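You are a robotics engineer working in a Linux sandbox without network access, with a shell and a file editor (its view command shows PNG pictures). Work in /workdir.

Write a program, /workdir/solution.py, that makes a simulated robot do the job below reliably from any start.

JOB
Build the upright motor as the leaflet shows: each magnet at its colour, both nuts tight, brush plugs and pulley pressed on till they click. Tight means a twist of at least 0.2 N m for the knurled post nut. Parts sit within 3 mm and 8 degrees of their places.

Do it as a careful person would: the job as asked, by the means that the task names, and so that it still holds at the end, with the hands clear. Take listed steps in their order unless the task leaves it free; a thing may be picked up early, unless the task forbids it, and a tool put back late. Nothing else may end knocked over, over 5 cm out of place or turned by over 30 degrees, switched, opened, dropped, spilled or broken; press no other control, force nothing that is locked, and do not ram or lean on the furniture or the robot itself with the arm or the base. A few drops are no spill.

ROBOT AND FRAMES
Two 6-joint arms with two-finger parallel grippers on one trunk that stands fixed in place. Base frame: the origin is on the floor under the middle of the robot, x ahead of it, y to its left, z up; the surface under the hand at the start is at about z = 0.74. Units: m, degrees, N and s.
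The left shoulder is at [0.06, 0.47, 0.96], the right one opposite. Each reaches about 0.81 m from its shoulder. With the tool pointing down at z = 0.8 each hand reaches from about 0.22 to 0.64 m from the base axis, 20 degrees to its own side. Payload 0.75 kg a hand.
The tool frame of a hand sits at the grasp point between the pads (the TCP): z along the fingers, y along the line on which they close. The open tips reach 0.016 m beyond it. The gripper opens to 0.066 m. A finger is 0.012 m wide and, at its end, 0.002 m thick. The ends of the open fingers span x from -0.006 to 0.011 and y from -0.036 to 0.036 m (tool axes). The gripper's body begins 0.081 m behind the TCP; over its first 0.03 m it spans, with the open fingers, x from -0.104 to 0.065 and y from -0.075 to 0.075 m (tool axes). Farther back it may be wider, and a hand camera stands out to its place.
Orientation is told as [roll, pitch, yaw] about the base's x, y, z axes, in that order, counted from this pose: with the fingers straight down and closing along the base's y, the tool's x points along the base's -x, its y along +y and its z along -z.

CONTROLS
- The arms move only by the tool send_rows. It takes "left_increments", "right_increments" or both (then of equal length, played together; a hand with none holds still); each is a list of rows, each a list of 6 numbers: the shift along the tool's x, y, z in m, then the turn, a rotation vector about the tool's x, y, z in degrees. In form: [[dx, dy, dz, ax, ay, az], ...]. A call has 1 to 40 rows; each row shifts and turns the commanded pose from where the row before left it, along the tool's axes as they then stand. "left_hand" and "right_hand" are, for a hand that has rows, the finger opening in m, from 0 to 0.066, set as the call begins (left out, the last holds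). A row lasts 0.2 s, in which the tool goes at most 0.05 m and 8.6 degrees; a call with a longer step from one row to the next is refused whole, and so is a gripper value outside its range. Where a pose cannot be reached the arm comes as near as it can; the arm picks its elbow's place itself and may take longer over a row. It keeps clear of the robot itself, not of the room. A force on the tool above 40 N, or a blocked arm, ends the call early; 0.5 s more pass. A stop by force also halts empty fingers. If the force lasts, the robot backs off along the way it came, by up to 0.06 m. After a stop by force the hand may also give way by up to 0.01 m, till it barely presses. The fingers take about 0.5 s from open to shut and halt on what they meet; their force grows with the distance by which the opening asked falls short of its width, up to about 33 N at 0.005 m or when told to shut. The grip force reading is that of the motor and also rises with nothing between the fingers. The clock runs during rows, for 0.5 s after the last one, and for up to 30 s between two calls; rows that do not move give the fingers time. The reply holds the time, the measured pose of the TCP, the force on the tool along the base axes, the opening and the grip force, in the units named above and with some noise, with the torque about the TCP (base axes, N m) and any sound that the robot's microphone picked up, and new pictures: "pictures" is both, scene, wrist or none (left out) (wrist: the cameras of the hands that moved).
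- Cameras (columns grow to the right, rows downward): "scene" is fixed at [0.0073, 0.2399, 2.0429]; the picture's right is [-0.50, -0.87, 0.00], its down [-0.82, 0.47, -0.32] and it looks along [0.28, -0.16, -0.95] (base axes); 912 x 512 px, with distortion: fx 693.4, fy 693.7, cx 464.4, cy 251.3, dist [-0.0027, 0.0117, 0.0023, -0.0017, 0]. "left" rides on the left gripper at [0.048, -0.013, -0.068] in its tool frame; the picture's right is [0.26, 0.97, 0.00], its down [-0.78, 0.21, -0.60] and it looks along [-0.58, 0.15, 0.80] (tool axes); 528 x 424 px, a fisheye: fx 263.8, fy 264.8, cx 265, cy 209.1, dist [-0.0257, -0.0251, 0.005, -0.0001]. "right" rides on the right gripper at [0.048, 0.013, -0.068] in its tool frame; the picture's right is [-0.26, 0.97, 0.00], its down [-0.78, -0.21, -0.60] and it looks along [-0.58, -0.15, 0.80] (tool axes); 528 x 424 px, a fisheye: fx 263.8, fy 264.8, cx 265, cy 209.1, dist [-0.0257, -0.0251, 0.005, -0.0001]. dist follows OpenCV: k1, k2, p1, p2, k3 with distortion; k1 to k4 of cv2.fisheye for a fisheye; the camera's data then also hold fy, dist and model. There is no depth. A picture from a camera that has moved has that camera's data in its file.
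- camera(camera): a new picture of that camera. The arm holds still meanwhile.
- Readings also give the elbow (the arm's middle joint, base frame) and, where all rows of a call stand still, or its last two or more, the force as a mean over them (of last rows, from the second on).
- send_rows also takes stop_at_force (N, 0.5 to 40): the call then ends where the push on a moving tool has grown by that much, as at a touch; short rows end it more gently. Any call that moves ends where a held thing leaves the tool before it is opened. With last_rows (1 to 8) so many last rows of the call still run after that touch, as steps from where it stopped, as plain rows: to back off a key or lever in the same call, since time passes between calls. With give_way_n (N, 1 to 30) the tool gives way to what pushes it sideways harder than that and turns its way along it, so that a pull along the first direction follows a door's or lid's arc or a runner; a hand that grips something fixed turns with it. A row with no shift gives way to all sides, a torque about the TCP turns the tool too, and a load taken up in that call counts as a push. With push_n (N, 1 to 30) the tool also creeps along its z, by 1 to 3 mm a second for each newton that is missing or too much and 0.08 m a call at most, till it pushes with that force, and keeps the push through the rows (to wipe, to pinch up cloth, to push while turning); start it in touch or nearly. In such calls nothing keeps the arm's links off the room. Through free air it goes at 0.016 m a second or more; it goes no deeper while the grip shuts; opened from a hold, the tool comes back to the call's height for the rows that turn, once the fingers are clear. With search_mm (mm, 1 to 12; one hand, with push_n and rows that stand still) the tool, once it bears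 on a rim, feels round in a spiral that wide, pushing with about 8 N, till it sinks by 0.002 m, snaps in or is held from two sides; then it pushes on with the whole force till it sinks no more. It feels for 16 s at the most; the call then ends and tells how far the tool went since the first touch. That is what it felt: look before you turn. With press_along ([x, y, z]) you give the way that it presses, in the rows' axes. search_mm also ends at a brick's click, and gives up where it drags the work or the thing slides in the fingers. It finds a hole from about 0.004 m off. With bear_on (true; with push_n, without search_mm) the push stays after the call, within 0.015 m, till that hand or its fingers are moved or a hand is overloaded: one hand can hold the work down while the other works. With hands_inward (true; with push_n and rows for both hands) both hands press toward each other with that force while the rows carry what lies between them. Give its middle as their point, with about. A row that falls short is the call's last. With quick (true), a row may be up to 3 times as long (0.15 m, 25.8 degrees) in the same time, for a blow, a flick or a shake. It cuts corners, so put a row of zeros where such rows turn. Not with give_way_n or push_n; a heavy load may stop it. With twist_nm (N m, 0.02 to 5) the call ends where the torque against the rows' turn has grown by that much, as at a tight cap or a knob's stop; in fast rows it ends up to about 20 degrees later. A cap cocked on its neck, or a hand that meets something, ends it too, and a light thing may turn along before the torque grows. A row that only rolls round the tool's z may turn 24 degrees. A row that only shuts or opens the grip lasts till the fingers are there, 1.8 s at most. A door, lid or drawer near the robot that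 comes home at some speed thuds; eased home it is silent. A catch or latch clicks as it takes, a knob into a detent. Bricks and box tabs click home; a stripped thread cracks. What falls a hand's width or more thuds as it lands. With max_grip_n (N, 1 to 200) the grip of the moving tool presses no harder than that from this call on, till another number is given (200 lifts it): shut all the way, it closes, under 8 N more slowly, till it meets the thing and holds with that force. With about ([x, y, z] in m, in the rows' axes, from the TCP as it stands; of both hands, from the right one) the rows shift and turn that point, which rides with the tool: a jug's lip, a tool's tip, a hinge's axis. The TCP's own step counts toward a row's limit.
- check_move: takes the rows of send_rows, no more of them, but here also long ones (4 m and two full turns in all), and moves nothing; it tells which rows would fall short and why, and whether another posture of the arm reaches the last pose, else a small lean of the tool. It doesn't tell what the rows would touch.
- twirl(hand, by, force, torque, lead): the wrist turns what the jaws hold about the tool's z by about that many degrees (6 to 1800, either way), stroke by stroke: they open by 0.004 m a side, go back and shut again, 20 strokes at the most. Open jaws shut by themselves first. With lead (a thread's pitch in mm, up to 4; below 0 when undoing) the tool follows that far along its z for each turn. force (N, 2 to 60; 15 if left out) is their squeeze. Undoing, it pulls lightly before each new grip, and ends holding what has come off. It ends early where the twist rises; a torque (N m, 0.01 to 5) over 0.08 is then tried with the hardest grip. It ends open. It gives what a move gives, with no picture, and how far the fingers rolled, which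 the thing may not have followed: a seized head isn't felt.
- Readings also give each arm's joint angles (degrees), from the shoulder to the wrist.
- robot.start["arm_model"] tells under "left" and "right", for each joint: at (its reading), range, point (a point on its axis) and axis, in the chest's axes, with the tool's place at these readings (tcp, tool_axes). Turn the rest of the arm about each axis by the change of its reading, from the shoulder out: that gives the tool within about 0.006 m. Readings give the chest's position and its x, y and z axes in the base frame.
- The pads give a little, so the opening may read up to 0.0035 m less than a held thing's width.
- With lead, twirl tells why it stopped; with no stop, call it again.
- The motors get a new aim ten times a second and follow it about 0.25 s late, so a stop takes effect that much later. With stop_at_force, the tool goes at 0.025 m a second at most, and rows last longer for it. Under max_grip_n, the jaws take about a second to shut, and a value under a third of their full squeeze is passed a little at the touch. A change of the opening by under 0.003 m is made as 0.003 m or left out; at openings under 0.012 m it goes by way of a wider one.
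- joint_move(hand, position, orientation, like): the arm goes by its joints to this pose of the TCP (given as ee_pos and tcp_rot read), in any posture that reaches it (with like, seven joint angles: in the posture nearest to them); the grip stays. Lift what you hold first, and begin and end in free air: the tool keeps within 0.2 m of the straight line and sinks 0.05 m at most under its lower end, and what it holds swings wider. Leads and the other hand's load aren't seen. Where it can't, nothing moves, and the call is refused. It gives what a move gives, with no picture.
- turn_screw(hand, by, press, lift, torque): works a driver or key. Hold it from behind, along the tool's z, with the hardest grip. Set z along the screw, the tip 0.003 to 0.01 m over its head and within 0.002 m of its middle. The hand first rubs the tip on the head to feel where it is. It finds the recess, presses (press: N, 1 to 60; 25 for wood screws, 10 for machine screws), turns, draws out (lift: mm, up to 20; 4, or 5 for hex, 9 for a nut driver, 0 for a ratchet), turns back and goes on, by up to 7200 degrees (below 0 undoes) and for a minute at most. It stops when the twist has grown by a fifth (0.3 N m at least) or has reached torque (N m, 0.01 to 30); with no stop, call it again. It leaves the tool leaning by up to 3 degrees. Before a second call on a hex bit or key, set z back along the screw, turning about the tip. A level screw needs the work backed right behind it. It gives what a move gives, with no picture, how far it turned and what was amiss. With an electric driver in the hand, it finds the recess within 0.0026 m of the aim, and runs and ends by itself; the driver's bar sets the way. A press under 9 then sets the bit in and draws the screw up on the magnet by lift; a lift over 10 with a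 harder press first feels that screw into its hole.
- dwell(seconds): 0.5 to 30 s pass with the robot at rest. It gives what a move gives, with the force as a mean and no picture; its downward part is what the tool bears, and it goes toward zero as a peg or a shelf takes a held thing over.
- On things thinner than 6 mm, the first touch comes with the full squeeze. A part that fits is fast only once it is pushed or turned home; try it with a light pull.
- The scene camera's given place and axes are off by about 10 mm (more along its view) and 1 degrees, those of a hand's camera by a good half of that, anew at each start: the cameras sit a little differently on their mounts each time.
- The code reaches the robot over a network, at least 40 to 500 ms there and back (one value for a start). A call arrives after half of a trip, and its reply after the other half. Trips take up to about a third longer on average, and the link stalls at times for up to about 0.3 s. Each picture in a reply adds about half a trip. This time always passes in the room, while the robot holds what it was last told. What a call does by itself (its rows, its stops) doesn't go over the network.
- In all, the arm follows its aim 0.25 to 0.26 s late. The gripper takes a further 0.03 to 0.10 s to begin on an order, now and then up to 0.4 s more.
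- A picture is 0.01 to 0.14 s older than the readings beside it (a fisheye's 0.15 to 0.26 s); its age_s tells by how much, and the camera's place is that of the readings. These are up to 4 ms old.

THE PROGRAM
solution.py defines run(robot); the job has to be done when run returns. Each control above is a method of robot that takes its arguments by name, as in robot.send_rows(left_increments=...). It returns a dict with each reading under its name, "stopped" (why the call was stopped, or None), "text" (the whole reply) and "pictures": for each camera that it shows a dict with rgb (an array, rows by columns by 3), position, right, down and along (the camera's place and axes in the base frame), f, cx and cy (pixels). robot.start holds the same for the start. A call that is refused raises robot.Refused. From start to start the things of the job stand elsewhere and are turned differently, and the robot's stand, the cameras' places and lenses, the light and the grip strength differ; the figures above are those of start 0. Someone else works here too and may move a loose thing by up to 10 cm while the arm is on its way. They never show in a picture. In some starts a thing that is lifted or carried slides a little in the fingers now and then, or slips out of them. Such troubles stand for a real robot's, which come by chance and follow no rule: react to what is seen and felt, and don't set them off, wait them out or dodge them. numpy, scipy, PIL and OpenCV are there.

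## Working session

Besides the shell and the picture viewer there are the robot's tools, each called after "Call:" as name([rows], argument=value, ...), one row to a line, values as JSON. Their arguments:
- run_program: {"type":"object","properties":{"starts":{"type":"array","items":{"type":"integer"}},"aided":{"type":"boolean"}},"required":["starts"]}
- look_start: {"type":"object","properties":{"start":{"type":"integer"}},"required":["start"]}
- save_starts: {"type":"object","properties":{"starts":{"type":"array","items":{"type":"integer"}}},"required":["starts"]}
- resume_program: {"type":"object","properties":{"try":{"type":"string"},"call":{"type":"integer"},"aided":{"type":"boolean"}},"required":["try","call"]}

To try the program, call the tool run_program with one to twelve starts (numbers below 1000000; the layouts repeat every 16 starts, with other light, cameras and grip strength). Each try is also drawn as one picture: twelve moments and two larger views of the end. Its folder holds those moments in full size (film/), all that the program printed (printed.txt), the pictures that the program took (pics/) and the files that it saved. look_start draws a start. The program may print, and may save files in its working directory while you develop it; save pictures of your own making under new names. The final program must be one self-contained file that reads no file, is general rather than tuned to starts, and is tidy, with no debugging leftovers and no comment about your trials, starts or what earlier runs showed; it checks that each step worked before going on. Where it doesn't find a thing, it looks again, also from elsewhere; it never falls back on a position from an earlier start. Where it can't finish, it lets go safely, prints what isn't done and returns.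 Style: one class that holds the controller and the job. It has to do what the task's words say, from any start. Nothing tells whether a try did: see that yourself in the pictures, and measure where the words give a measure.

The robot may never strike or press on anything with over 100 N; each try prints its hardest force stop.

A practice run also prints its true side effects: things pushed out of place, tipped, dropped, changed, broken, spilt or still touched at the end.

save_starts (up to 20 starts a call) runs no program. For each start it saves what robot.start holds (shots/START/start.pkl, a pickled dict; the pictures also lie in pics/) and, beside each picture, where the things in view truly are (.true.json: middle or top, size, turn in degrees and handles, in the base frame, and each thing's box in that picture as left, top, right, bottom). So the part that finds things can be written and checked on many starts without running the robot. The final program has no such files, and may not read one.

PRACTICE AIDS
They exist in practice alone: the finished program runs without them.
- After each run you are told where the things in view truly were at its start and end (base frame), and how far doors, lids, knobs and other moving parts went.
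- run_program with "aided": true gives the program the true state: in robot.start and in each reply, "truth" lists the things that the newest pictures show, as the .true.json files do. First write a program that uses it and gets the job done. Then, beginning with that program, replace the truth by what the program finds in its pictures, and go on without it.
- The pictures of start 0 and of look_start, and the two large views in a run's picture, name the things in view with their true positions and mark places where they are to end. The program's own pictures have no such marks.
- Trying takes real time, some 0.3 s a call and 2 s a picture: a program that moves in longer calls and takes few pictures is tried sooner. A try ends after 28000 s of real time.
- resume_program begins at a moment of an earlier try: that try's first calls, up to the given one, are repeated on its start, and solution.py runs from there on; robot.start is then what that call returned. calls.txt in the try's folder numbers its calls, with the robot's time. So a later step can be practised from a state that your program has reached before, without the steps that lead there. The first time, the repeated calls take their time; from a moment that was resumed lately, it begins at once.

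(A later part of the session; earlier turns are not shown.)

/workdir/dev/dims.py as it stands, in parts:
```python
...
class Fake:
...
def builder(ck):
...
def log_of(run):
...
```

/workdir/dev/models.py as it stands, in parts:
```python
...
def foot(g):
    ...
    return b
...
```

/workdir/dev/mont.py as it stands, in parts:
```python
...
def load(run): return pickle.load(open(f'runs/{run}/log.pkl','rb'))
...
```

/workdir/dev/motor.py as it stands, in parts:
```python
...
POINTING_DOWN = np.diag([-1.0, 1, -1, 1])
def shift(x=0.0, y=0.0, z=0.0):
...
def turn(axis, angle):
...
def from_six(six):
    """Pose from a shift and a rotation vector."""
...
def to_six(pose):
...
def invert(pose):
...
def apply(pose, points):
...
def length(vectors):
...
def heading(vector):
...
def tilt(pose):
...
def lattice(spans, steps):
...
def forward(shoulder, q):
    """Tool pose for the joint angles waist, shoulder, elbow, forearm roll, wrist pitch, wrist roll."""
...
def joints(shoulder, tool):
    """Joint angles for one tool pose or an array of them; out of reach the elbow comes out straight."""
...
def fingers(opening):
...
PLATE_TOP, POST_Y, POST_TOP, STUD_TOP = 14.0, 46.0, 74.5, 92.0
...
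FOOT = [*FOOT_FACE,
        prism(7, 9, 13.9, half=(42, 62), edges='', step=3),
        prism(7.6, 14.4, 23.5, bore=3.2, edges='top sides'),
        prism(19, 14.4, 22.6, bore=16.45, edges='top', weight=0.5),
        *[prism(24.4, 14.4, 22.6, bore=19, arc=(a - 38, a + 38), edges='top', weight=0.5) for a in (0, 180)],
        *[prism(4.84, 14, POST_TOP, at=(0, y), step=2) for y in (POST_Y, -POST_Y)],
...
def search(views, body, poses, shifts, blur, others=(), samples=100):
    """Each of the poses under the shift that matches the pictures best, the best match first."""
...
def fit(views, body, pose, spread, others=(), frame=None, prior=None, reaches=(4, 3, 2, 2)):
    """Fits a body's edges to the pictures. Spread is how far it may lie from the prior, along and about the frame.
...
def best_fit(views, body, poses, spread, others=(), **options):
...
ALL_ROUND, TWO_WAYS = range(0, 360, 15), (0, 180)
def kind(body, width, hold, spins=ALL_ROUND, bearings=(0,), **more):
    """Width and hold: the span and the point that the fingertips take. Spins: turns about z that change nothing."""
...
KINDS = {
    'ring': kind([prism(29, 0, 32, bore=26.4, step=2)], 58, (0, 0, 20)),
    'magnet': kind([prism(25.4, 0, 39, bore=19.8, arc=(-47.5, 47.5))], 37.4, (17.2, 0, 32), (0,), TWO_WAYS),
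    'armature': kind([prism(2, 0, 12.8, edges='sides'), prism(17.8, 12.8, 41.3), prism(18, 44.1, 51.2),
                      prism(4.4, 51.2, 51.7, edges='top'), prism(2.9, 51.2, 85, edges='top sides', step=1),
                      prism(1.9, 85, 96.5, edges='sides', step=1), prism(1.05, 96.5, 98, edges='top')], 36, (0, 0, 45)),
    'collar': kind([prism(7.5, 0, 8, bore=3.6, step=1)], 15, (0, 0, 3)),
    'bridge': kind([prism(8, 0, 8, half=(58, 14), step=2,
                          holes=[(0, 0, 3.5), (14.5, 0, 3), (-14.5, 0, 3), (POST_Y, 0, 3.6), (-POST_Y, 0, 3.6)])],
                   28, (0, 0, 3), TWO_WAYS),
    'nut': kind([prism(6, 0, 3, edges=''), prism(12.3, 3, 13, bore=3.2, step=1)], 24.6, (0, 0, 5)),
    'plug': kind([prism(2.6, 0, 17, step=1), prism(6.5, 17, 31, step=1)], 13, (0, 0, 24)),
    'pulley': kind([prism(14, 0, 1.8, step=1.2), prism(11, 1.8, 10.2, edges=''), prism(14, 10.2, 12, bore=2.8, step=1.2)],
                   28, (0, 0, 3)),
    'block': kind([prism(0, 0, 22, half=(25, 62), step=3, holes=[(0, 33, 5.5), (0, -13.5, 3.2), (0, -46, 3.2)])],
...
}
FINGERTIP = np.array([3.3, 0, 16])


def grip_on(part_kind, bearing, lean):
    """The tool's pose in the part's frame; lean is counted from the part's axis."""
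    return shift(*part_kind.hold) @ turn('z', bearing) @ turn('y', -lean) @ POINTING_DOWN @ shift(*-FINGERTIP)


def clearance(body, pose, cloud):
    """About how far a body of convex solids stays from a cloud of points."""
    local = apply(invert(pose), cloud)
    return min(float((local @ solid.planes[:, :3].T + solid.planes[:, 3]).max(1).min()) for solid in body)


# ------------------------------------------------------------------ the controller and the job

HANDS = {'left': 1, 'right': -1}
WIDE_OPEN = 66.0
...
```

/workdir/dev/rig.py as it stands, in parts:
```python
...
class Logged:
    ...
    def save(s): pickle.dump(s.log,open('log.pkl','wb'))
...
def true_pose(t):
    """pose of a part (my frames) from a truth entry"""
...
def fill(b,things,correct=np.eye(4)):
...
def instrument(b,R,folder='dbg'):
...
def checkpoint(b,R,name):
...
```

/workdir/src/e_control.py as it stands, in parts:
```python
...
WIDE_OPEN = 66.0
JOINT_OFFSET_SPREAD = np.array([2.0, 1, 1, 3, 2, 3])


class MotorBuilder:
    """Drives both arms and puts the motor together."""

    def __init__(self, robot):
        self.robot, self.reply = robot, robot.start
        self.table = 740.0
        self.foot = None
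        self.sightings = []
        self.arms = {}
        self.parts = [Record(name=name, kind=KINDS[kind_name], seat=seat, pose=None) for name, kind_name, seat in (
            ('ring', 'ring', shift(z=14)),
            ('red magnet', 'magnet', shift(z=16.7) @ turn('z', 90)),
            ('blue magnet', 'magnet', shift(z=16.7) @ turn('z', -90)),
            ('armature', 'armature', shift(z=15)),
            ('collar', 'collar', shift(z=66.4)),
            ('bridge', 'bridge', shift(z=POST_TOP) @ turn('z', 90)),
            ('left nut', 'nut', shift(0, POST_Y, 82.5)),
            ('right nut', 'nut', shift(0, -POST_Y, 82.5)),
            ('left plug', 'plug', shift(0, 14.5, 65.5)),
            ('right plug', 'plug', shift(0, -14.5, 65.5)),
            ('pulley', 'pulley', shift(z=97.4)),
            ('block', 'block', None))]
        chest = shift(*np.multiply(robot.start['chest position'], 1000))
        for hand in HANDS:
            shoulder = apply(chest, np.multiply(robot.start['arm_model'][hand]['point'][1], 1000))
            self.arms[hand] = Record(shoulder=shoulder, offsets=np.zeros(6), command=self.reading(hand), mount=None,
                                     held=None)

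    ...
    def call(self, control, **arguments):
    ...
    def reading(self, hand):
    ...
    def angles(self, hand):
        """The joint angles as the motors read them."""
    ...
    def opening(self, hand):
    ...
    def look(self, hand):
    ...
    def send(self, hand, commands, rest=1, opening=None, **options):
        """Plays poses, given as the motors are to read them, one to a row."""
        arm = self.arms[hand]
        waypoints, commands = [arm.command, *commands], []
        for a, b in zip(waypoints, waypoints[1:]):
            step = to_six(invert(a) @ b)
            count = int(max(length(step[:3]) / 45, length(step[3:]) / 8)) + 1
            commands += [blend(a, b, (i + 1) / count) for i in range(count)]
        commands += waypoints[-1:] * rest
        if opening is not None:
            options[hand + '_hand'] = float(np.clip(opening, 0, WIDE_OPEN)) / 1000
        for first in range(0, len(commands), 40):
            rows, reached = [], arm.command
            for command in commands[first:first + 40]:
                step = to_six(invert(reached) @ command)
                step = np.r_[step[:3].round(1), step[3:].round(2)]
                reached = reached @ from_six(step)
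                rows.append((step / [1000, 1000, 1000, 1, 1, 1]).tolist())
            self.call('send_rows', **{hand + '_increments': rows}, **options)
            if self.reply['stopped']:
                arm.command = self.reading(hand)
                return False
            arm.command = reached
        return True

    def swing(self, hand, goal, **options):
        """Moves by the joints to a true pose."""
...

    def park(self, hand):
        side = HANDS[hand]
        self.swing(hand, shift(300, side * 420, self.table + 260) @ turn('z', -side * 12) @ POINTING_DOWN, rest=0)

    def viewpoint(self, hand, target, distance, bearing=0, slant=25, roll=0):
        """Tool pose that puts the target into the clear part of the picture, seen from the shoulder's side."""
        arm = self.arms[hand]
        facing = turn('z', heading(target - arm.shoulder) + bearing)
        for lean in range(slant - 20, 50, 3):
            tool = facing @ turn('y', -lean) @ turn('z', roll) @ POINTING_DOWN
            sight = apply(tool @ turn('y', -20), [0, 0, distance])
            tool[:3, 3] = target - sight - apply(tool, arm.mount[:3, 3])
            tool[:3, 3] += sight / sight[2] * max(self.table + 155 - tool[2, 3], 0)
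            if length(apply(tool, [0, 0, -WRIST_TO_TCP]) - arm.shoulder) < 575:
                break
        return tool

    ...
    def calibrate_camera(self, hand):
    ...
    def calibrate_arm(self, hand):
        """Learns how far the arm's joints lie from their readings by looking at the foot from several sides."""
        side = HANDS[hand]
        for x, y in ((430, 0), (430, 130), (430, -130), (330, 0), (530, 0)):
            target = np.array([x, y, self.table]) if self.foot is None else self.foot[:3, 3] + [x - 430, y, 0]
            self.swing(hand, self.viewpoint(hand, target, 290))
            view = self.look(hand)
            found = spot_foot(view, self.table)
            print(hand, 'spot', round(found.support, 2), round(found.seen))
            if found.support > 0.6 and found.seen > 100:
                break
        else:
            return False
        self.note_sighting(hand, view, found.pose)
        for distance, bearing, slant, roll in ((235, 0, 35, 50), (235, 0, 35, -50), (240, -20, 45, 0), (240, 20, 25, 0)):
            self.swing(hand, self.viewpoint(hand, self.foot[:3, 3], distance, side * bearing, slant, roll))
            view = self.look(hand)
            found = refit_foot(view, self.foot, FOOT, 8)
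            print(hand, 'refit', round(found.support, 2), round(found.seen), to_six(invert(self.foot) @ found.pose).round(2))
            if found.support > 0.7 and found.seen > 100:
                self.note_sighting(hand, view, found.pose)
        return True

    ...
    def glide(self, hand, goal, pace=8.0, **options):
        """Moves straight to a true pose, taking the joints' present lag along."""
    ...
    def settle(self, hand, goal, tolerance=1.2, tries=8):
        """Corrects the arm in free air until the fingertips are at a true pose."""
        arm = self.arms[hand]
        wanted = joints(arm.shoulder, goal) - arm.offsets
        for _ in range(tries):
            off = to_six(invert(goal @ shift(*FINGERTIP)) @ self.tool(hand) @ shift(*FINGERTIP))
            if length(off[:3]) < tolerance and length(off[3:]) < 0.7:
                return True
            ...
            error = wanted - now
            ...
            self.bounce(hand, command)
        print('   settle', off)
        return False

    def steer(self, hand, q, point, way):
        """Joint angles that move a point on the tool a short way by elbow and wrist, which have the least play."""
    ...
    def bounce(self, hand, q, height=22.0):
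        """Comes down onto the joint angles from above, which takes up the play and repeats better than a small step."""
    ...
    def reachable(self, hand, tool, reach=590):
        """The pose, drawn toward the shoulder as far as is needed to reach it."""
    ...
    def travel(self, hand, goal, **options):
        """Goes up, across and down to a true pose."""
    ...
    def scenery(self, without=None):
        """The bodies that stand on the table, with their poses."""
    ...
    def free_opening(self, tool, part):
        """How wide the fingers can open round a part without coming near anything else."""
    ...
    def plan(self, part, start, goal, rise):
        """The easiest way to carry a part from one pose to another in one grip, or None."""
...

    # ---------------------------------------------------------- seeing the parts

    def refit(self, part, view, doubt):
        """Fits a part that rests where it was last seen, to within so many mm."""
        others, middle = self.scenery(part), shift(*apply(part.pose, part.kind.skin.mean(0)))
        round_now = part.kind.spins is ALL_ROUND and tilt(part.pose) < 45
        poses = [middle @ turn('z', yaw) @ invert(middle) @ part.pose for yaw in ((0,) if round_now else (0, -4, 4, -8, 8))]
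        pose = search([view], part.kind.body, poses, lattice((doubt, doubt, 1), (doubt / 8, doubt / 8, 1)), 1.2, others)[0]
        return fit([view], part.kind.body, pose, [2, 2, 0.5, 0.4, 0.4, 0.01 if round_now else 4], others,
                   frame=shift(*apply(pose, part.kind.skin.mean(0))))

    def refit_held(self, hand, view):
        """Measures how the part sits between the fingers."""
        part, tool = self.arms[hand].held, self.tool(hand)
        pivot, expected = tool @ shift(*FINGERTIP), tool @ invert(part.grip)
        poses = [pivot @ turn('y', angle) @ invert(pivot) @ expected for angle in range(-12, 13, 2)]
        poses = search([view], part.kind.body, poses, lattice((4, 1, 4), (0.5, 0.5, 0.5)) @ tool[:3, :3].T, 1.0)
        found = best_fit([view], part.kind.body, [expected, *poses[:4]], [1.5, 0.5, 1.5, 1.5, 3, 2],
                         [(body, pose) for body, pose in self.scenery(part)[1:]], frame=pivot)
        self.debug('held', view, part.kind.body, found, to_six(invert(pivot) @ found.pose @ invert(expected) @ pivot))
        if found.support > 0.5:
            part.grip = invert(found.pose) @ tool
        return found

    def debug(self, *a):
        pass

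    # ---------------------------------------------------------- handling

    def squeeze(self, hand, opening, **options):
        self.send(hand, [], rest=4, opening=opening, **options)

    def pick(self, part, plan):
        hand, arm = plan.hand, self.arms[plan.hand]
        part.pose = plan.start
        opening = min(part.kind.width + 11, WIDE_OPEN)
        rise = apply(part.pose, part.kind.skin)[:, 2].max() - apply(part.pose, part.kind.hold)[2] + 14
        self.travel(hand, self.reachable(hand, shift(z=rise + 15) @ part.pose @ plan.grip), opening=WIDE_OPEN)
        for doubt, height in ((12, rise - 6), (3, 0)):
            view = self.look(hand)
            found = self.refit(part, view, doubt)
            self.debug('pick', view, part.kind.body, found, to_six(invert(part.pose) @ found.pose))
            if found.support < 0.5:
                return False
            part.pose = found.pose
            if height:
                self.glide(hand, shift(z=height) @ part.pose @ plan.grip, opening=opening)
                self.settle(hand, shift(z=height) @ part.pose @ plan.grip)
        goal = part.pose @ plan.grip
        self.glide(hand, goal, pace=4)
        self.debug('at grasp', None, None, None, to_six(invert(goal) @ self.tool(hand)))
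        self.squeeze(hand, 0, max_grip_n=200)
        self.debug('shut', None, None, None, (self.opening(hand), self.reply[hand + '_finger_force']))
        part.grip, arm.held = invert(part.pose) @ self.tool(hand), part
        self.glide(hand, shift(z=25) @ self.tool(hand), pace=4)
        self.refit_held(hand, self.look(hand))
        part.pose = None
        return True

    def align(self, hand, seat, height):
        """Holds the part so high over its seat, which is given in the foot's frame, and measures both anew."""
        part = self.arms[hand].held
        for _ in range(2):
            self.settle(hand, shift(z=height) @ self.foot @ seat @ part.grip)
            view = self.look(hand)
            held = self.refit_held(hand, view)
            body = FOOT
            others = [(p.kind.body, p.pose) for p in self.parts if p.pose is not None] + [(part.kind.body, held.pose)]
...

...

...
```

```bash
cd /workdir; cat runs/019_start0/debug.txt; ./show 019 held foot placed
```

```text
178 held sup 0.86 n 210 [-0.35 -0.01  3.21  0.93 -3.13 -0.04]
178 foot sup 0.87 n 129 [-0.26 -0.56 -0.29 -0.04 -0.63  0.03]
181 held sup 0.93 n 210 [ 0.32 -0.06 -0.43  1.41  0.13 -0.04]
181 foot sup 0.84 n 114 [-0.24 -0.38 -0.02 -0.3   0.3   0.21]
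182 peck [0. 0.] [ 0.24  0.63 -4.24] [ 1.2 -1.8  1.9]
184 peck [0. 0.] [ 0.33 -0.36 -4.92] [ 2.2 -0.3  2.9]
188 placed sup 0.69 n 181 [ 0.2   1.14  3.03  0.14  0.17 -0.19]
191 pick sup 0.90 n 138 [ 2.07  0.34 -1.2   0.05  0.02  0.  ]
197 pick sup 0.93 n 144 [ 0.13  0.03  0.55 -0.02  0.1  -0.  ]
198 at grasp [ 0.09 -0.52 -3.77  0.08 -0.09 -0.02]
199 shut 23.3 33.1
201 held sup 0.86 n 111 [-0.17 -0.35  0.63 -0.48 -0.4  -0.14]
207 held sup 0.86 n 112 [ 0.08  0.02 -0.04 -0.12  0.33 -0.04]
207 foot sup 0.86 n 182 [ 0.06  0.72  0.15  0.72  0.26 -0.17]
208 held sup 0.85 n 111 [ 0.05 -0.05 -0.13  0.04  0.52  0.06]
208 foot sup 0.85 n 185 [-0.51  0.08  0.24  0.07  0.11  0.04]
209 peck [0. 0.] [ 0.96 -0.64 -3.31] [-0.1 -1.   1.7]
```

View /workdir/v/a.png

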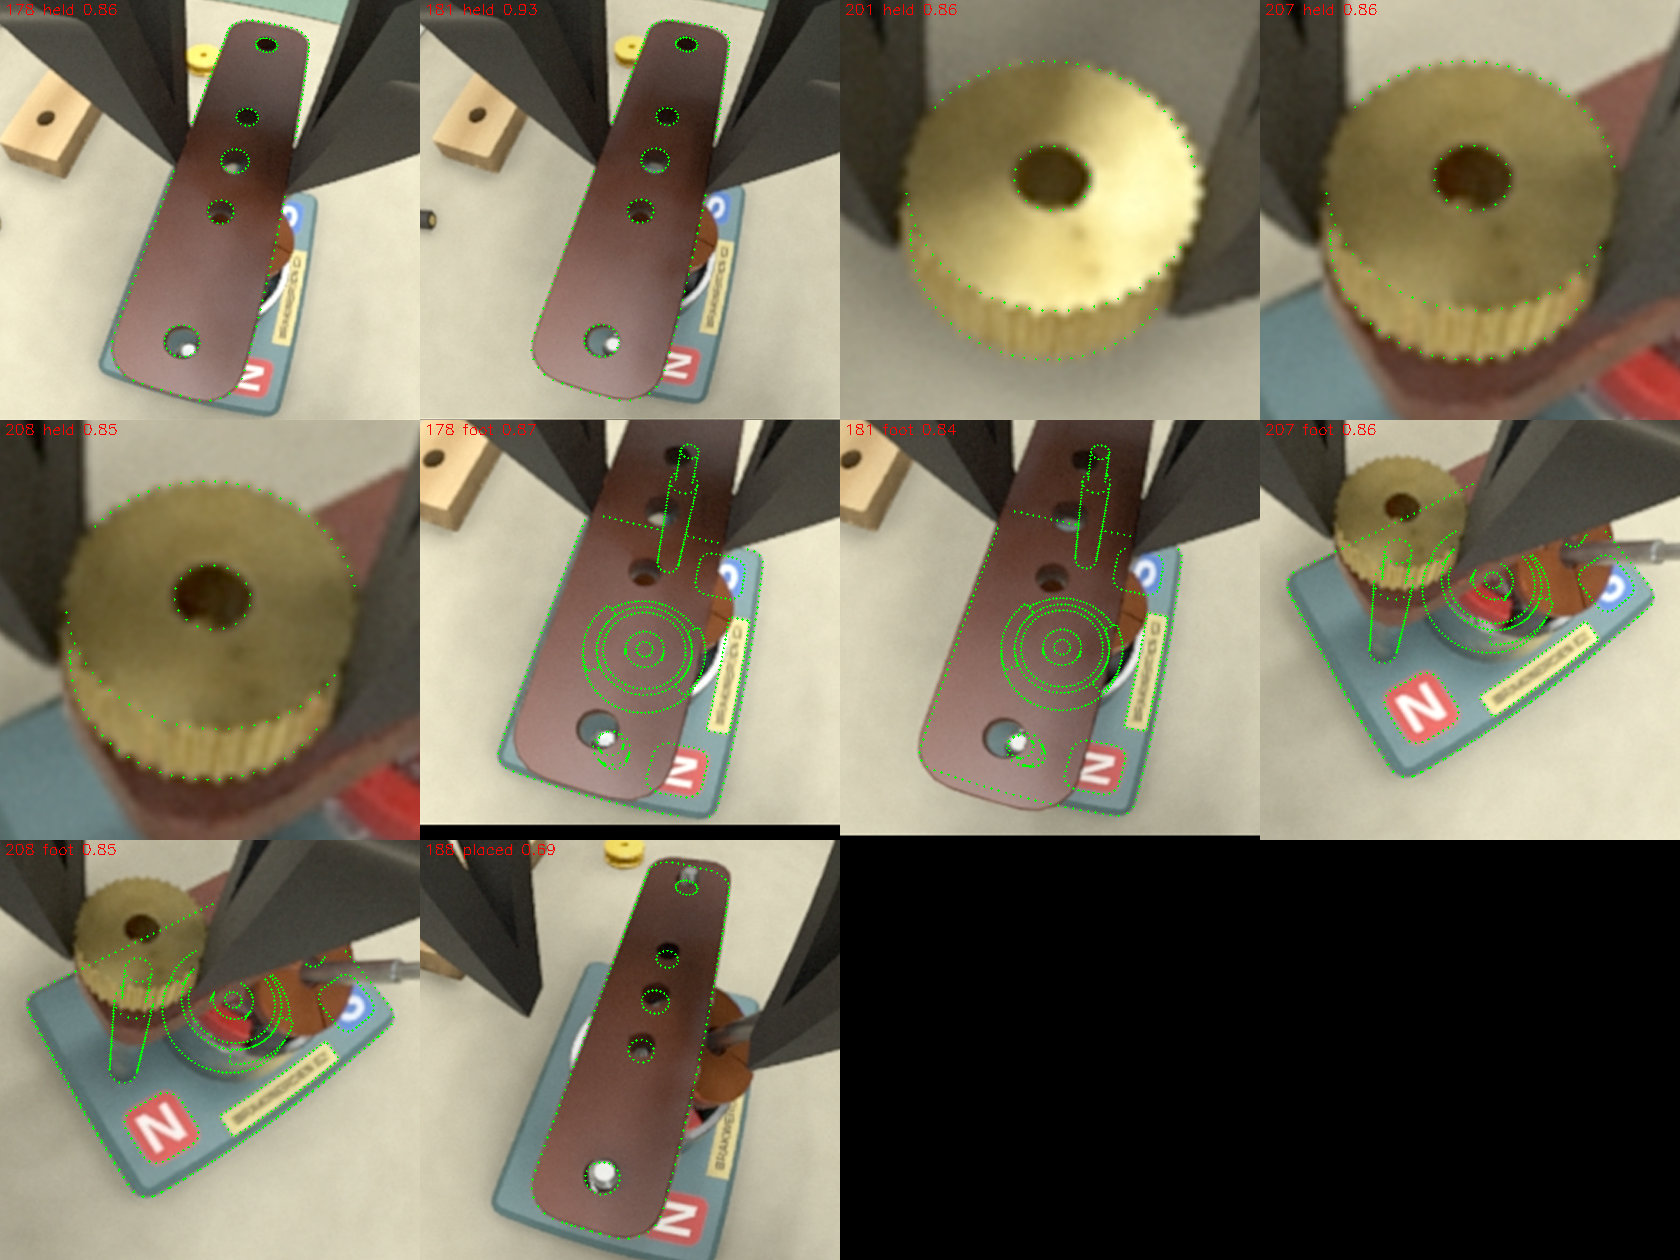

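```bash
cd /workdir
cat > /tmp/t.py <<'EOF'
from dims import *
st=pickle.load(open('/workdir/shots/0/start.pkl','rb'))
rows=[]
for run in ('015',):
    L=log_of(run); R=Fake(L[0]['r']); b=MotorBuilder(R); cmd={h:b.reading(h) for h in HANDS}
for run in ('012','013','014','015'):
    L=log_of(run); R=Fake(L[0]['r'])
    try: b=MotorBuilder(R)
    except Exception as e: print(run,e); continue
    cmd={h:b.reading(h) for h in HANDS}
    for l in L[1:]:
        if l['name']!='send_rows': continue
        b.reply=l['r']
        for h in HANDS:
            rs=l['kw'].get(h+'_increments')
            if rs is None: continue
            for r in rs: cmd[h]=cmd[h]@from_six(np.r_[np.round(np.array(r[:3])*1000,1),np.round(r[3:],2)])
            if l['r']['stopped'] or 'push_n' in l['kw']: cmd[h]=b.reading(h); continue
            S=b.arms[h].shoulder; q=b.angles(h); dq=np.radians(joints(S,cmd[h])-q); T=forward(S,q)
            J=np.array([np.r_[(forward(S,q+.01*u)[:3,3]-T[:3,3])/1000,T[:3,:3]@np.radians(to_six(invert(T)@forward(S,q+.01*u))[3:])]/np.radians(.01) for u in np.eye(6)])
            rows.append(np.r_[int(run),dq,-J@np.r_[l['r'][h+'_wrist_force'],l['r'][h+'_torque']]])
A=np.array(rows); print(len(A))
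for run in (12,13,14,15):
  B=A[A[:,0]==run]
  if len(B)>10: print(run,[ (np.polyfit(B[:,7+i],B[:,1+i],1)[0]**-1).round(1) for i in range(6)],[np.corrcoef(B[:,7+i],B[:,1+i])[0,1].round(2) for i in range(6)],B[:,7:].std(0))
print([k for k in L[-1]['r']])
EOF
./py /tmp/t.py
```

```text
962
12 [np.float64(408.7), np.float64(121.7), np.float64(542.1), np.float64(-450.3), np.float64(-3221.1), np.float64(18.0)] [np.float64(0.21), np.float64(0.53), np.float64(0.4), np.float64(-0.14), np.float64(-0.07), np.float64(0.65)] [0.25 0.42 0.8  0.1  0.53 0.05]
13 [np.float64(461.8), np.float64(156.0), np.float64(533.9), np.float64(133.0), np.float64(247.8), np.float64(201.0)] [np.float64(0.22), np.float64(0.59), np.float64(0.53), np.float64(0.26), np.float64(0.63), np.float64(0.08)] [0.26 0.61 1.04 0.1  0.6  0.04]
14 [np.float64(207.4), np.float64(250.8), np.float64(288.4), np.float64(92675.6), np.float64(924.9), np.float64(25.4)] [np.float64(0.3), np.float64(0.34), np.float64(0.4), np.float64(0.0), np.float64(0.09), np.float64(0.34)] [0.32 0.73 1.08 0.1  0.69 0.05]
15 [np.float64(419.4), np.float64(162.3), np.float64(275.1), np.float64(221.0), np.float64(2052.2), np.float64(22.8)] [np.float64(0.2), np.float64(0.64), np.float64(0.52), np.float64(0.1), np.float64(0.06), np.float64(0.47)] [0.32 1.11 1.27 0.13 0.77 0.06]
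['stopped', 'text', 'time_s', 'left_ee_pos', 'left_tcp_rot', 'left_wrist_force', 'left_mean force', 'left_torque', 'left_gripper_width', 'left_finger_force', 'left_joint angles', 'left_elbow', 'right_ee_pos', 'right_tcp_rot', 'right_wrist_force', 'right_mean force', 'right_torque', 'right_gripper_width', 'right_finger_force', 'right_joint angles', 'right_elbow', "left joints allow a turn about the tool's z of", 'chest position', 'chest axes', 'truth', 'pictures']
```

```bash
cd /workdir && python3 - <<'EOF'
s=open('src/d_parts.py').read()
s=s.replace("37.4, (17.2, 0, 32)","37.4, (17.2, 0, 29.5)").replace("36, (0, 0, 45))","36, (0, 0, 42.5))").replace("15, (0, 0, 3))","15, (0, 0, 1.2))").replace("28, (0, 0, 3), TWO_WAYS","28, (0, 0, 1.2), TWO_WAYS").replace("24.6, (0, 0, 5))","24.6, (0, 0, 3))").replace("58, (0, 0, 20))","58, (0, 0, 16))").replace("                   28, (0, 0, 3)),","                   28, (0, 0, 1.2)),")
s=s.replace('''FINGERTIP = np.array([3.3, 0, 16])
''','''FINGERTIP = np.array([3.3, 0, 16])
SHAFT_TOP, SHOULDER, BRIDGE_TOP = 112.5, 99.5, 83.0

# The leaflet's steps: name, kind, seat on the foot, and the mouths on the way down (height, play, on the shaft).
STEPS = (
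    ('ring', 'ring', shift(z=13.5), [(22.6, 1.3, False)]),
    ('red magnet', 'magnet', shift(z=16) @ turn('z', 90), [(45.5, 1.5, False), (22.6, 1.0, False)]),
    ('blue magnet', 'magnet', shift(z=16) @ turn('z', -90), [(45.5, 1.5, False), (22.6, 1.0, False)]),
    ('armature', 'armature', shift(z=14.4), [(42, 2.0, False), (23, 0.9, False)]),
    ('collar', 'collar', shift(z=66.4), [(SHAFT_TOP, 2.0, True), (SHOULDER, 0.9, True)]),
    ('bridge', 'bridge', shift(z=75) @ turn('z', 90), [(SHAFT_TOP, 2.0, True), (SHOULDER, 1.5, False), (STUD_TOP, 0.9, False)]),
    ('left nut', 'nut', shift(0, POST_Y, BRIDGE_TOP), [(STUD_TOP, 0.9, False)]),
    ('right nut', 'nut', shift(0, -POST_Y, BRIDGE_TOP), [(STUD_TOP, 0.9, False)]),
    ('left plug', 'plug', shift(0, 14.5, 66.4), [(BRIDGE_TOP, 0.7, False)]),
    ('right plug', 'plug', shift(0, -14.5, 66.4), [(BRIDGE_TOP, 0.7, False)]),
    ('pulley', 'pulley', shift(z=SHOULDER), [(SHAFT_TOP, 1.0, True)]))
''')
open('src/d_parts.py','w').write(s)

s=open('src/e_control.py').read()
a=s.index("        self.parts = [Record("); b=s.index("        chest = ")
s=s[:a]+'''        self.parts = [Record(name=name, kind=KINDS[kind_name], seat=seat, mouths=mouths, pose=None, fitted=False)
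                      for name, kind_name, seat, mouths in (*STEPS, ('block', 'block', None, None))]
        self.armature = self.parts[3]
'''+s[b:]
s=s.replace('''class MotorBuilder:''','''class Mishap(Exception):
    """A step went wrong."""


class MotorBuilder:''')
s=s.replace("JOINT_OFFSET_SPREAD = np.array([2.0, 1, 1, 3, 2, 3])\n","JOINT_OFFSET_SPREAD = np.array([2.0, 1, 1, 3, 2, 3])\nJOINT_STIFFNESS = np.array([43, 265, 227, 78, 37, 10.4])  # N m a radian\n")
s=s.replace("                                     held=None)","                                     held=None, parked=False)")
s=s.replace('''            if self.reply['stopped']:
                arm.command = self.reading(hand)
                return False
            arm.command = reached
        return True
''','''            arm.command, arm.parked = self.reading(hand) if self.reply['stopped'] else reached, False
            self.debug('stopped', None, None, None, self.reply['stopped']) if self.reply['stopped'] else None
            if arm.held and self.opening(hand) < arm.held.kind.width - 5:
                part, arm.held = arm.held, None
                raise Mishap(f'the {part.name} slipped out of the fingers')
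            if self.reply['stopped']:
                return False
        return True
''')
a=s.index("    def park("); b=s.index("    def viewpoint(")
s=s[:a]+'''    def park(self, hand):
        side = HANDS[hand]
        if not self.arms[hand].parked:
            self.travel(hand, shift(300, side * 420, self.table + 260) @ turn('z', -side * 12) @ POINTING_DOWN, rest=0)
            self.arms[hand].parked = True

    def make_way_for(self, hand):
        for other in HANDS:
            if other != hand:
                self.park(other)

'''+s[b:]
s=s.replace("            print(hand, 'spot', round(found.support, 2), round(found.seen))\n","            self.debug('spot', view, FOOT, found, hand)\n")
s=s.replace("            print(hand, 'refit', round(found.support, 2), round(found.seen), to_six(invert(self.foot) @ found.pose).round(2))\n","            self.debug('calibrate', None, FOOT, found, to_six(invert(self.foot) @ found.pose))\n")
s=s.replace("        print('   settle', off)\n","        self.debug('unsettled', None, None, None, off)\n")
a=s.index("    # ---------------------------------------------------------- seeing the parts")
open('src/e_control.py','w').write(s[:a])
open('src/f_seeing.py','w').write('''    # ---------------------------------------------------------- seeing the parts

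    def debug(self, *a): pass

    def survey_views(self, hand):
        """Pictures of this arm's side of the table."""
        views = []
        for x, y in ((120, 60), (-100, 60), (-100, 200), (120, 200)):
            self.swing(hand, self.viewpoint(hand, self.foot[:3, 3] + [x, HANDS[hand] * y, 0], 250))
            views.append(self.look(hand))
        return views

    def refit_resting(self, part, view, doubt):
        """Fits a loose part that lies within so many mm of where it was last seen."""
        others, middle = self.scenery(part), shift(*apply(part.pose, part.kind.skin.mean(0)))
        round_now = part.kind.spins is ALL_ROUND and tilt(part.pose) < 45
        poses = [middle @ turn('z', yaw) @ invert(middle) @ part.pose for yaw in ((0,) if round_now else range(-9, 10, 3))]
        poses = search([view], part.kind.body, poses, lattice((doubt, doubt, 1), (doubt / 10, doubt / 10, 1)), 1.2, others)
        found = best_fit([view], part.kind.body, poses[:3], [2, 2, 0.3, 0.02, 0.02, 0.01 if round_now else 4], others,
                         frame=middle)
        self.debug('rest', view, part.kind.body, found, to_six(invert(middle) @ found.pose @ invert(part.pose) @ middle))
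        if found.support < 0.55:
            part.pose = None
            raise Mishap(f'the {part.name} is not where it was')
        part.pose = found.pose

    def refit_held(self, hand, view):
        """Measures how the part sits between the fingers."""
        part, tool = self.arms[hand].held, self.tool(hand)
        pivot, expected = tool @ shift(*FINGERTIP), tool @ invert(part.grip)
        poses = [pivot @ turn('y', angle) @ invert(pivot) @ expected for angle in range(-12, 13, 2)]
        poses = search([view], part.kind.body, poses, lattice((4, 3, 5), (0.5, 0.5, 0.5)) @ tool[:3, :3].T, 1.0)
        found = best_fit([view], part.kind.body, [expected, *poses[:4]], [1.5, 0.5, 1.5, 1.5, 3, 2],
                         self.scenery(part), frame=pivot)
        self.debug('held', view, part.kind.body, found, to_six(invert(pivot) @ found.pose @ invert(expected) @ pivot))
        if found.support > 0.5:
            part.grip = invert(found.pose) @ tool
        view.obstacles.append((part.kind.body, tool @ invert(part.grip)))

    def refit_motor(self, view):
        """Measures the foot anew, and takes the fitted parts along with it."""
        others = self.scenery()[1:]
        level = shift(*self.foot[:2, 3], self.table) @ turn('z', heading(self.foot[:2, 0]))
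        pose = search([view], FOOT, [level], lattice((4, 4, 1), (0.5, 0.5, 1)), 1.2, others)[0]
        found = fit([view], FOOT, pose, [2, 2, 0.3, 0.05, 0.05, 1], others, prior=level)
        self.debug('foot', view, FOOT, found, to_six(invert(self.foot) @ found.pose))
        if found.support > 0.6 and found.seen > 50:
            for part in self.parts:
                if part.fitted:
                    part.pose = found.pose @ invert(self.foot) @ part.pose
            self.foot = found.pose
        return found

    def refit_shaft(self, view):
        """Measures how the armature leans in its bush."""
        part = self.armature
        seat, others = self.foot @ part.seat, self.scenery(part)
        poses = [seat @ from_six([0, 0, 0, *angles]) for angles in lattice((3, 3, 0), (1, 1, 1))]
        poses = search([view], part.kind.body, poses, lattice((0.5, 0.5, 0.5), (0.5, 0.5, 0.5)), 1.0, others)
        found = best_fit([view], part.kind.body, [part.pose, *poses[:3]], [0.2, 0.2, 0.3, 2, 2, 0.01], others, prior=seat)
        self.debug('shaft', view, part.kind.body, found, to_six(invert(seat) @ found.pose))
        if found.support > 0.6 and found.seen > 60:
            part.pose = found.pose

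    def misfit(self, part, view):
        """How far a part that has been put in lies from its seat."""
        seat, others = part.pose, self.scenery(part)
        shifts = lattice((3, 3, 0), (0.5, 0.5, 1))
        poses = [search([view], part.kind.body, [shift(z=z) @ seat], shifts, 1.0, others)[0] for z in (0, 2.5, 5, 8)]
        found = best_fit([view], part.kind.body, poses, [1, 1, 1, 2, 2, 0.01 if part.kind.spins is ALL_ROUND else 4], others)
        self.debug('placed', view, part.kind.body, found, to_six(invert(seat) @ found.pose))
        return found

''')
open('src/g_handling.py','w').write('''    # ---------------------------------------------------------- handling

    def squeeze(self, hand, opening, **options):
        self.send(hand, [], rest=4, opening=opening, **options)

    def carried(self, hand):
        """The true pose of what the hand holds."""
        return self.tool(hand) @ invert(self.arms[hand].held.grip)

    def pick(self, part, plan):
        hand, arm = plan.hand, self.arms[plan.hand]
        part.pose = plan.start
        rise = apply(part.pose, part.kind.skin)[:, 2].max() - apply(part.pose, part.kind.hold)[2] + 8
        self.make_way_for(hand)
        self.travel(hand, self.reachable(hand, shift(z=rise + 20) @ part.pose @ plan.grip), opening=WIDE_OPEN)
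        self.refit_resting(part, self.look(hand), 12)
        goal = part.pose @ plan.grip
        self.glide(hand, shift(z=rise) @ goal, opening=self.free_opening(goal, part))
        self.settle(hand, shift(z=rise) @ goal, 2.0, 5)
        self.refit_resting(part, self.look(hand), 3)
        goal = part.pose @ plan.grip
        self.glide(hand, goal, pace=4)
        self.settle(hand, goal, 1.5, 3)
        self.debug('at grasp', None, None, None, to_six(invert(goal) @ self.tool(hand)))
        self.squeeze(hand, 0, max_grip_n=200)
        self.debug('shut', None, None, None, (self.opening(hand), self.reply[hand + '_finger_force']))
        part.grip, part.pose, arm.held = invert(part.pose) @ self.tool(hand), None, part
        self.glide(hand, shift(z=25) @ self.tool(hand), pace=4)
        self.refit_held(hand, self.look(hand))

    def over_seat(self, seat, height, on_shaft=False):
        """The true pose of a part on its way down to its seat, at a height over the table."""
        pose = self.foot @ shift(z=height - seat[2, 3]) @ seat
        if on_shaft:
            pose[:2, 3] = apply(self.armature.pose, [0, 0, height - self.armature.seat[2, 3]])[:2]
        return pose

    def align(self, hand, seat, height, on_shaft):
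        """Holds the part at a height over its seat and measures both anew."""
        part = self.arms[hand].held
        for _ in range(2):
            self.settle(hand, self.over_seat(seat, height, on_shaft) @ part.grip, tries=5)
            view = self.look(hand)
            self.refit_held(hand, view)
            self.refit_motor(view)
            if on_shaft:
                self.refit_shaft(view)

    def thread(self, hand, mouth, play, lift, tries):
        """Pecks about a mouth, a true point, until the held part's lower end sinks in."""
        arm, part = self.arms[hand], self.arms[hand].held
        point = invert(part.grip)[:3, 3]
        spots = lattice((3.6, 3.6), (0.3, 0.3))
        sight = mouth[:2] - apply(self.tool(hand), arm.mount[:3, 3])[:2]
        belief = np.exp(-0.5 * (length(spots) ** 2 - 0.6 * (spots @ sight / length(sight)) ** 2) / 0.9 ** 2)
        nearby = length(spots[:, None] - spots) < play
        at = self.carried(hand)[:3, 3] - mouth
        q = joints(arm.shoulder, shift(z=-4.5 - at[2]) @ arm.command)
        for _ in range(tries):
            aim = spots[(nearby @ belief).argmax()]
            q = self.steer(hand, q, point, np.r_[0.7 * (aim - at[:2]), 0])
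            self.bounce(hand, q, lift)
            at = self.carried(hand)[:3, 3] - mouth
            self.debug('peck', None, None, None, (mouth[2] - self.table, aim, at, self.reply[hand + '_wrist_force']))
            if at[2] < -2.2:
                excess = at[:2] * max(1 - 0.7 * play / length(at[:2]), 0)
                part.grip = invert(shift(*-excess) @ self.carried(hand)) @ self.tool(hand)
                return True
            belief *= 1 - 0.8 * np.exp(-0.5 * (length(spots - at[:2]) / (0.6 * play)) ** 2)
        return False

    def lower(self, hand, seat, height, on_shaft=False):
        """Lowers the held part toward a height, and tells how far above it the part has stayed."""
        goal = self.over_seat(seat, height, on_shaft)
        self.glide(hand, shift(*goal[:3, 3] - self.carried(hand)[:3, 3]) @ self.tool(hand), pace=3)
        self.debug('lower', None, None, None, (height, self.carried(hand)[:3, 3] - goal[:3, 3], self.reply[hand + '_wrist_force']))
        return self.carried(hand)[2, 3] - goal[2, 3]

    def enter(self, hand, seat):
        """Brings the held part through all the mouths on the way to its seat."""
        part = self.arms[hand].held
        top, _, on_shaft = part.mouths[0]
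        self.travel(hand, self.over_seat(seat, top + 14, on_shaft) @ part.grip)
        self.align(hand, seat, top + 6, on_shaft)
        for height, play, on_shaft in part.mouths:
            lift = 22 if height == top else min(top - height + 1.5, 22)
            for _ in range(4):
                if height < top:
                    self.lower(hand, seat, height + 3, on_shaft)
                if self.thread(hand, self.over_seat(seat, height, on_shaft)[:3, 3], play, lift, 10):
                    break
                self.glide(hand, shift(z=lift - 5) @ self.tool(hand))
                self.refit_held(hand, self.look(hand))
            else:
                raise Mishap(f'the {part.name} does not go in')

    def let_go(self, hand, pose):
        arm = self.arms[hand]
        part, arm.held = arm.held, None
        part.pose = pose
        self.squeeze(hand, self.free_opening(self.tool(hand), part))
        self.glide(hand, self.reachable(hand, shift(z=30) @ self.tool(hand)), pace=5)

    def loaded(self, hand, q, point, force):
        """Joint aims that make the arm, stopped at the angles q, press with a force at a point on the tool."""
        shoulder = self.arms[hand].shoulder
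        levers = [apply(forward(shoulder, q + 0.01 * unit) - forward(shoulder, q), point) / np.radians(10) for unit in np.eye(6)]
        return q + np.degrees(levers @ np.asarray(force, float) / JOINT_STIFFNESS)
''')
s=open('dev/rig.py').read()
s+='''
def notes(r): return [l for l in r['text'].split('\\n') if not l.startswith(('left_','right_','chest','left joints','right joints'))]
def all_truth(R):
    d={}
    for l in R.log:
        for t in l['r'].get('truth',[]):
            if 'centre' in t and 'size' in t: d.setdefault((t['name'],tuple(np.round(t['centre'],2))),t)
    return list(d.values())
'''
open('dev/rig.py','w').write(s)
EOF
./build; cat > solution.py <<'EOF'
import sys; sys.path.insert(0,'/workdir/dev')
from rig import *
from motor import *
def run(robot):
    R=Logged(robot); b=MotorBuilder(R); instrument(b,R)
    try:
        for h in HANDS: b.calibrate_camera(h)
        R.tag='survey'
        for h in HANDS: b.make_way_for(h); b.calibrate_arm(h); b.survey_views(h)
        R.tag=''
        T=all_truth(R); fill(b,T,b.foot@invert(true_pose([t for t in T if 'foot' in t['name']][0])))
        checkpoint(b,R,'cal')
        for p in b.parts[:7]:
            b.debug(p.name,None,None,None,'------')
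            pl=b.plan(p,p.pose,b.foot@p.seat,p.mouths[0][0]-p.seat[2,3]+14); h=pl.hand; print(p.name,h,pl.lean,round(pl.cost,1))
            if 'nut' in p.name: pl.grip=shift(*p.kind.hold)@POINTING_DOWN@shift(-.5,0,-16)
            seat=invert(b.foot)@pl.goal
            b.pick(p,pl); b.enter(h,seat)
            if 'nut' in p.name: break
            b.lower(h,seat,seat[2,3]-3,p.name=='collar')
            b.let_go(h,b.foot@seat); p.fitted=True; v=b.look(h); b.refit_motor(v); b.misfit(p,v)
            if p.name in('armature','collar'): b.refit_shaft(v)
            checkpoint(b,R,p.name)
        b.lower(h,seat,84); checkpoint(b,R,'nut on')
        def tr(): return [(t['name'][:8],t['centre'],t['yaw']) for t in b.reply['truth'] if ('nut' in t['name'] or 'bridge' in t['name'] or 'foot' in t['name']) and abs(t['centre'][1]-.06)<.06]
        b.look(h); print(tr()); b.arms[h].held=None
        for k in range(6):
            r=b.call('twirl',hand=h,by=720,force=12,lead=1.0,torque=0.3); print(notes(r),r['stopped'],r[h+'_torque'],to_six(invert(b.foot)@b.tool(h)))
            b.arms[h].command=b.reading(h); b.call('camera',camera=h); print([(t['name'][:8],t['centre'],t['yaw']) for t in b.reply.get('truth',[]) if ('nut' in t['name'] or 'foot' in t['name']) and abs(t['centre'][1]-.06)<.06]); b.reply=r
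            if 'twist' in r['text'] or 'tight' in r['text']: break
    finally: R.save()
EOF
```

```text
(no output)
```

Call:
run_program(starts=[0], aided=true)

```text
start 0: the program crashed; ended at 141 s after 60 calls; force stops 0; side effects: none; picture: runs/020_start0/film.png
truly, at the start (base frame, m): steel yoke ring middle [0.431, 0.235, 0.756], turned 164.0 degrees; red magnet middle [0.285, 0.132, 0.759], turned 174.0 degrees; blue magnet middle [0.29, 0.217, 0.759], turned -110.0 degrees; copper armature middle [0.4, -0.154, 0.789], turned 65.0 degrees; white thrust collar middle [0.383, -0.1, 0.744], turned -161.0 degrees; brown bearing bridge middle [0.582, 0.254, 0.744], turned -86.0 degrees; knurled post nut middle [0.24, -0.024, 0.746], turned -50.0 degrees; knurled post nut middle [0.289, -0.122, 0.746], turned 43.0 degrees; black brush plug middle [0.552, 0.074, 0.746], turned 16.0 degrees; black brush plug middle [0.405, -0.055, 0.746], turned 123.0 degrees; yellow drive pulley middle [0.454, -0.106, 0.746], turned -49.0 degrees; motor foot middle [0.4, 0.06, 0.786], turned -90.0 degrees; blue mailer right inner wall middle [0.377, 0.386, 0.741], turned to 0.0 degrees (shut 90.0, open 0.0); drilled parts block middle [0.535, -0.04, 0.751], turned -90.0 degrees; blue mailer right wall top middle [0.377, 0.42, 0.741], turned to 0.0 degrees (shut 90.0, open 0.0); blue mailer right outer wall middle [0.377, 0.455, 0.741], turned to 0.0 degrees (shut 90.0, open 0.0)
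truly, at the end (base frame, m): steel yoke ring middle [0.4, 0.06, 0.77], turned 135.0 degrees; red magnet middle [0.285, 0.132, 0.759], turned 174.0 degrees; copper armature middle [0.4, -0.154, 0.789], turned 65.0 degrees; white thrust collar middle [0.383, -0.1, 0.744], turned -161.0 degrees; brown bearing bridge middle [0.582, 0.254, 0.744], turned -86.0 degrees; knurled post nut middle [0.24, -0.024, 0.746], turned -50.0 degrees; knurled post nut middle [0.289, -0.122, 0.746], turned 43.0 degrees; black brush plug middle [0.552, 0.074, 0.746], turned 16.0 degrees; black brush plug middle [0.405, -0.055, 0.746], turned 123.0 degrees; yellow drive pulley middle [0.454, -0.106, 0.746], turned -49.0 degrees; motor foot middle [0.4, 0.06, 0.786], turned -90.0 degrees; drilled parts block middle [0.535, -0.04, 0.751], turned -90.0 degrees; blue mailer right inner wall middle [0.377, 0.386, 0.741], turned to 0.0 degrees (shut 90.0, open 0.0); leaflet middle [0.753, 0.083, 0.873], turned -84.0 degrees; yellow panel plug middle [0.54, -0.502, 0.746], turned -90.0 degrees; blue mailer right wall top middle [0.377, 0.42, 0.741], turned to 0.0 degrees (shut 90.0, open 0.0)
truly, parts that move: blue mailer right inner wall turns from 90 (shut) to 0 (open) degrees: 0 at the start, 0 to 0 on the way, 0 at the end; blue mailer right wall top turns from 90 (shut) to 0 (open) degrees: 0 at the start, 0 to 0 on the way, 0 at the end; blue mailer right outer wall turns from 90 (shut) to 0 (open) degrees: 0 at the start, 0 to 0 on the way, 0 at the end; blue mailer right front ear turns from 90 (shut) to 0 (open) degrees: -0 at the start, -0 to -0 on the way, -0 at the end; blue mailer right back ear turns from 90 (shut) to 0 (open) degrees: 0 at the start, 0 to 0 on the way, 0 at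 the end; blue mailer right lid wing turns from 90 (shut) to 0 (open) degrees: 0 at the start, 0 to 0 on the way, 0 at the end
checkpoint cal call 38
ring left 0 0.0
checkpoint ring call 60
Traceback (most recent call last):
  File "solution.py", line 15, in run
    pl=b.plan(p,p.pose,b.foot@p.seat,p.mouths[0][0]-p.seat[2,3]+14); h=pl.hand; print(p.name,h,pl.lean,round(pl.cost,1))
                                                                       ^^^^^^^
AttributeError: 'NoneType' object has no attribute 'hand'
```

```bash
cd /workdir && cat runs/020_start0/debug.txt | tail -18 && python3 - <<'EOF'
s=open('solution.py').read()
s=s.replace("pl=b.plan(p,p.pose,b.foot@p.seat,p.mouths[0][0]-p.seat[2,3]+14)","pl=b.plan(p,p.pose,shift(z=3)@b.foot@p.seat,p.mouths[0][0]-p.seat[2,3]+11)").replace("seat=invert(b.foot)@pl.goal","seat=invert(b.foot)@shift(z=-3)@pl.goal")
open('solution.py','w').write(s)
EOF
cat > /tmp/t.py <<'EOF'
from dims import *
b,R=builder('/workdir/runs/020_start0/ck_cal.pkl')
for p in b.parts[:11]:
    pl=b.plan(p,p.pose,shift(z=3)@b.foot@p.seat,p.mouths[0][0]-p.seat[2,3]+11); print(p.name,pl and (pl.hand,pl.lean,round(pl.cost,1))); p.pose=b.foot@p.seat
EOF
./py /tmp/t.py
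```

```text
26 calibrate sup 0.85 n 432 [ 0.62 -0.67 -0.12 -0.97  0.48  0.03]
28 calibrate sup 0.85 n 354 [-1.25  0.92 -1.13 -0.72  0.21  0.04]
30 calibrate sup 0.84 n 486 [ 0.24 -1.11  0.82 -0.52  0.05 -0.13]
38 ring ------
41 rest sup 0.73 n 263 [ 0.86 -1.13 -1.7   0.    0.   -0.  ]
43 rest sup 0.69 n 270 [ 0.12 -0.22  0.1   0.    0.    0.  ]
45 at grasp [-0.22 -0.03  0.19  0.04 -0.05  0.11]
46 shut 56.9 33.2
48 held sup 0.72 n 277 [ 0.03  0.16 -0.96 -0.35  0.17  0.07]
52 held sup 0.87 n 276 [ 0.14 -0.01 -0.13  0.59  0.03  0.  ]
52 foot sup 0.72 n 466 [ 0.19 -0.56  0.7   0.03  0.02 -0.09]
55 held sup 0.86 n 276 [-0.01 -0.01  0.   -0.01  0.    0.  ]
55 foot sup 0.73 n 466 [ 0.02  0.02 -0.33 -0.01 -0.01 -0.01]
56 peck 22.98 [0. 0.] [ 0.08  0.07 -4.15] [-1.7  1.8  0.5]
57 lower 10.5 [ 0.49 -0.66  2.45] [ 1.7 -1.7  3.4]
60 foot sup 0.73 n 515 [ 0.   -0.03  0.43  0.02  0.03 -0.04]
60 placed sup 0.89 n 195 [ 0.52 -0.12 -1.36 -0.6   0.57 -0.  ]
60 red magnet ------
ring ('left', 0, np.float64(0.0))
red magnet ('left', 0, np.float64(2.8))
blue magnet ('left', 0, np.float64(2.9))
armature ('right', 20, np.float64(1.9))
collar ('right', 20, np.float64(4.0))
bridge ('left', 5, np.float64(0.4))
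left nut ('left', 0, np.float64(0.2))
right nut ('right', 10, np.float64(1.8))
left plug None
right plug ('right', 50, np.float64(28.3))
pulley ('right', 20, np.float64(1.9))
```

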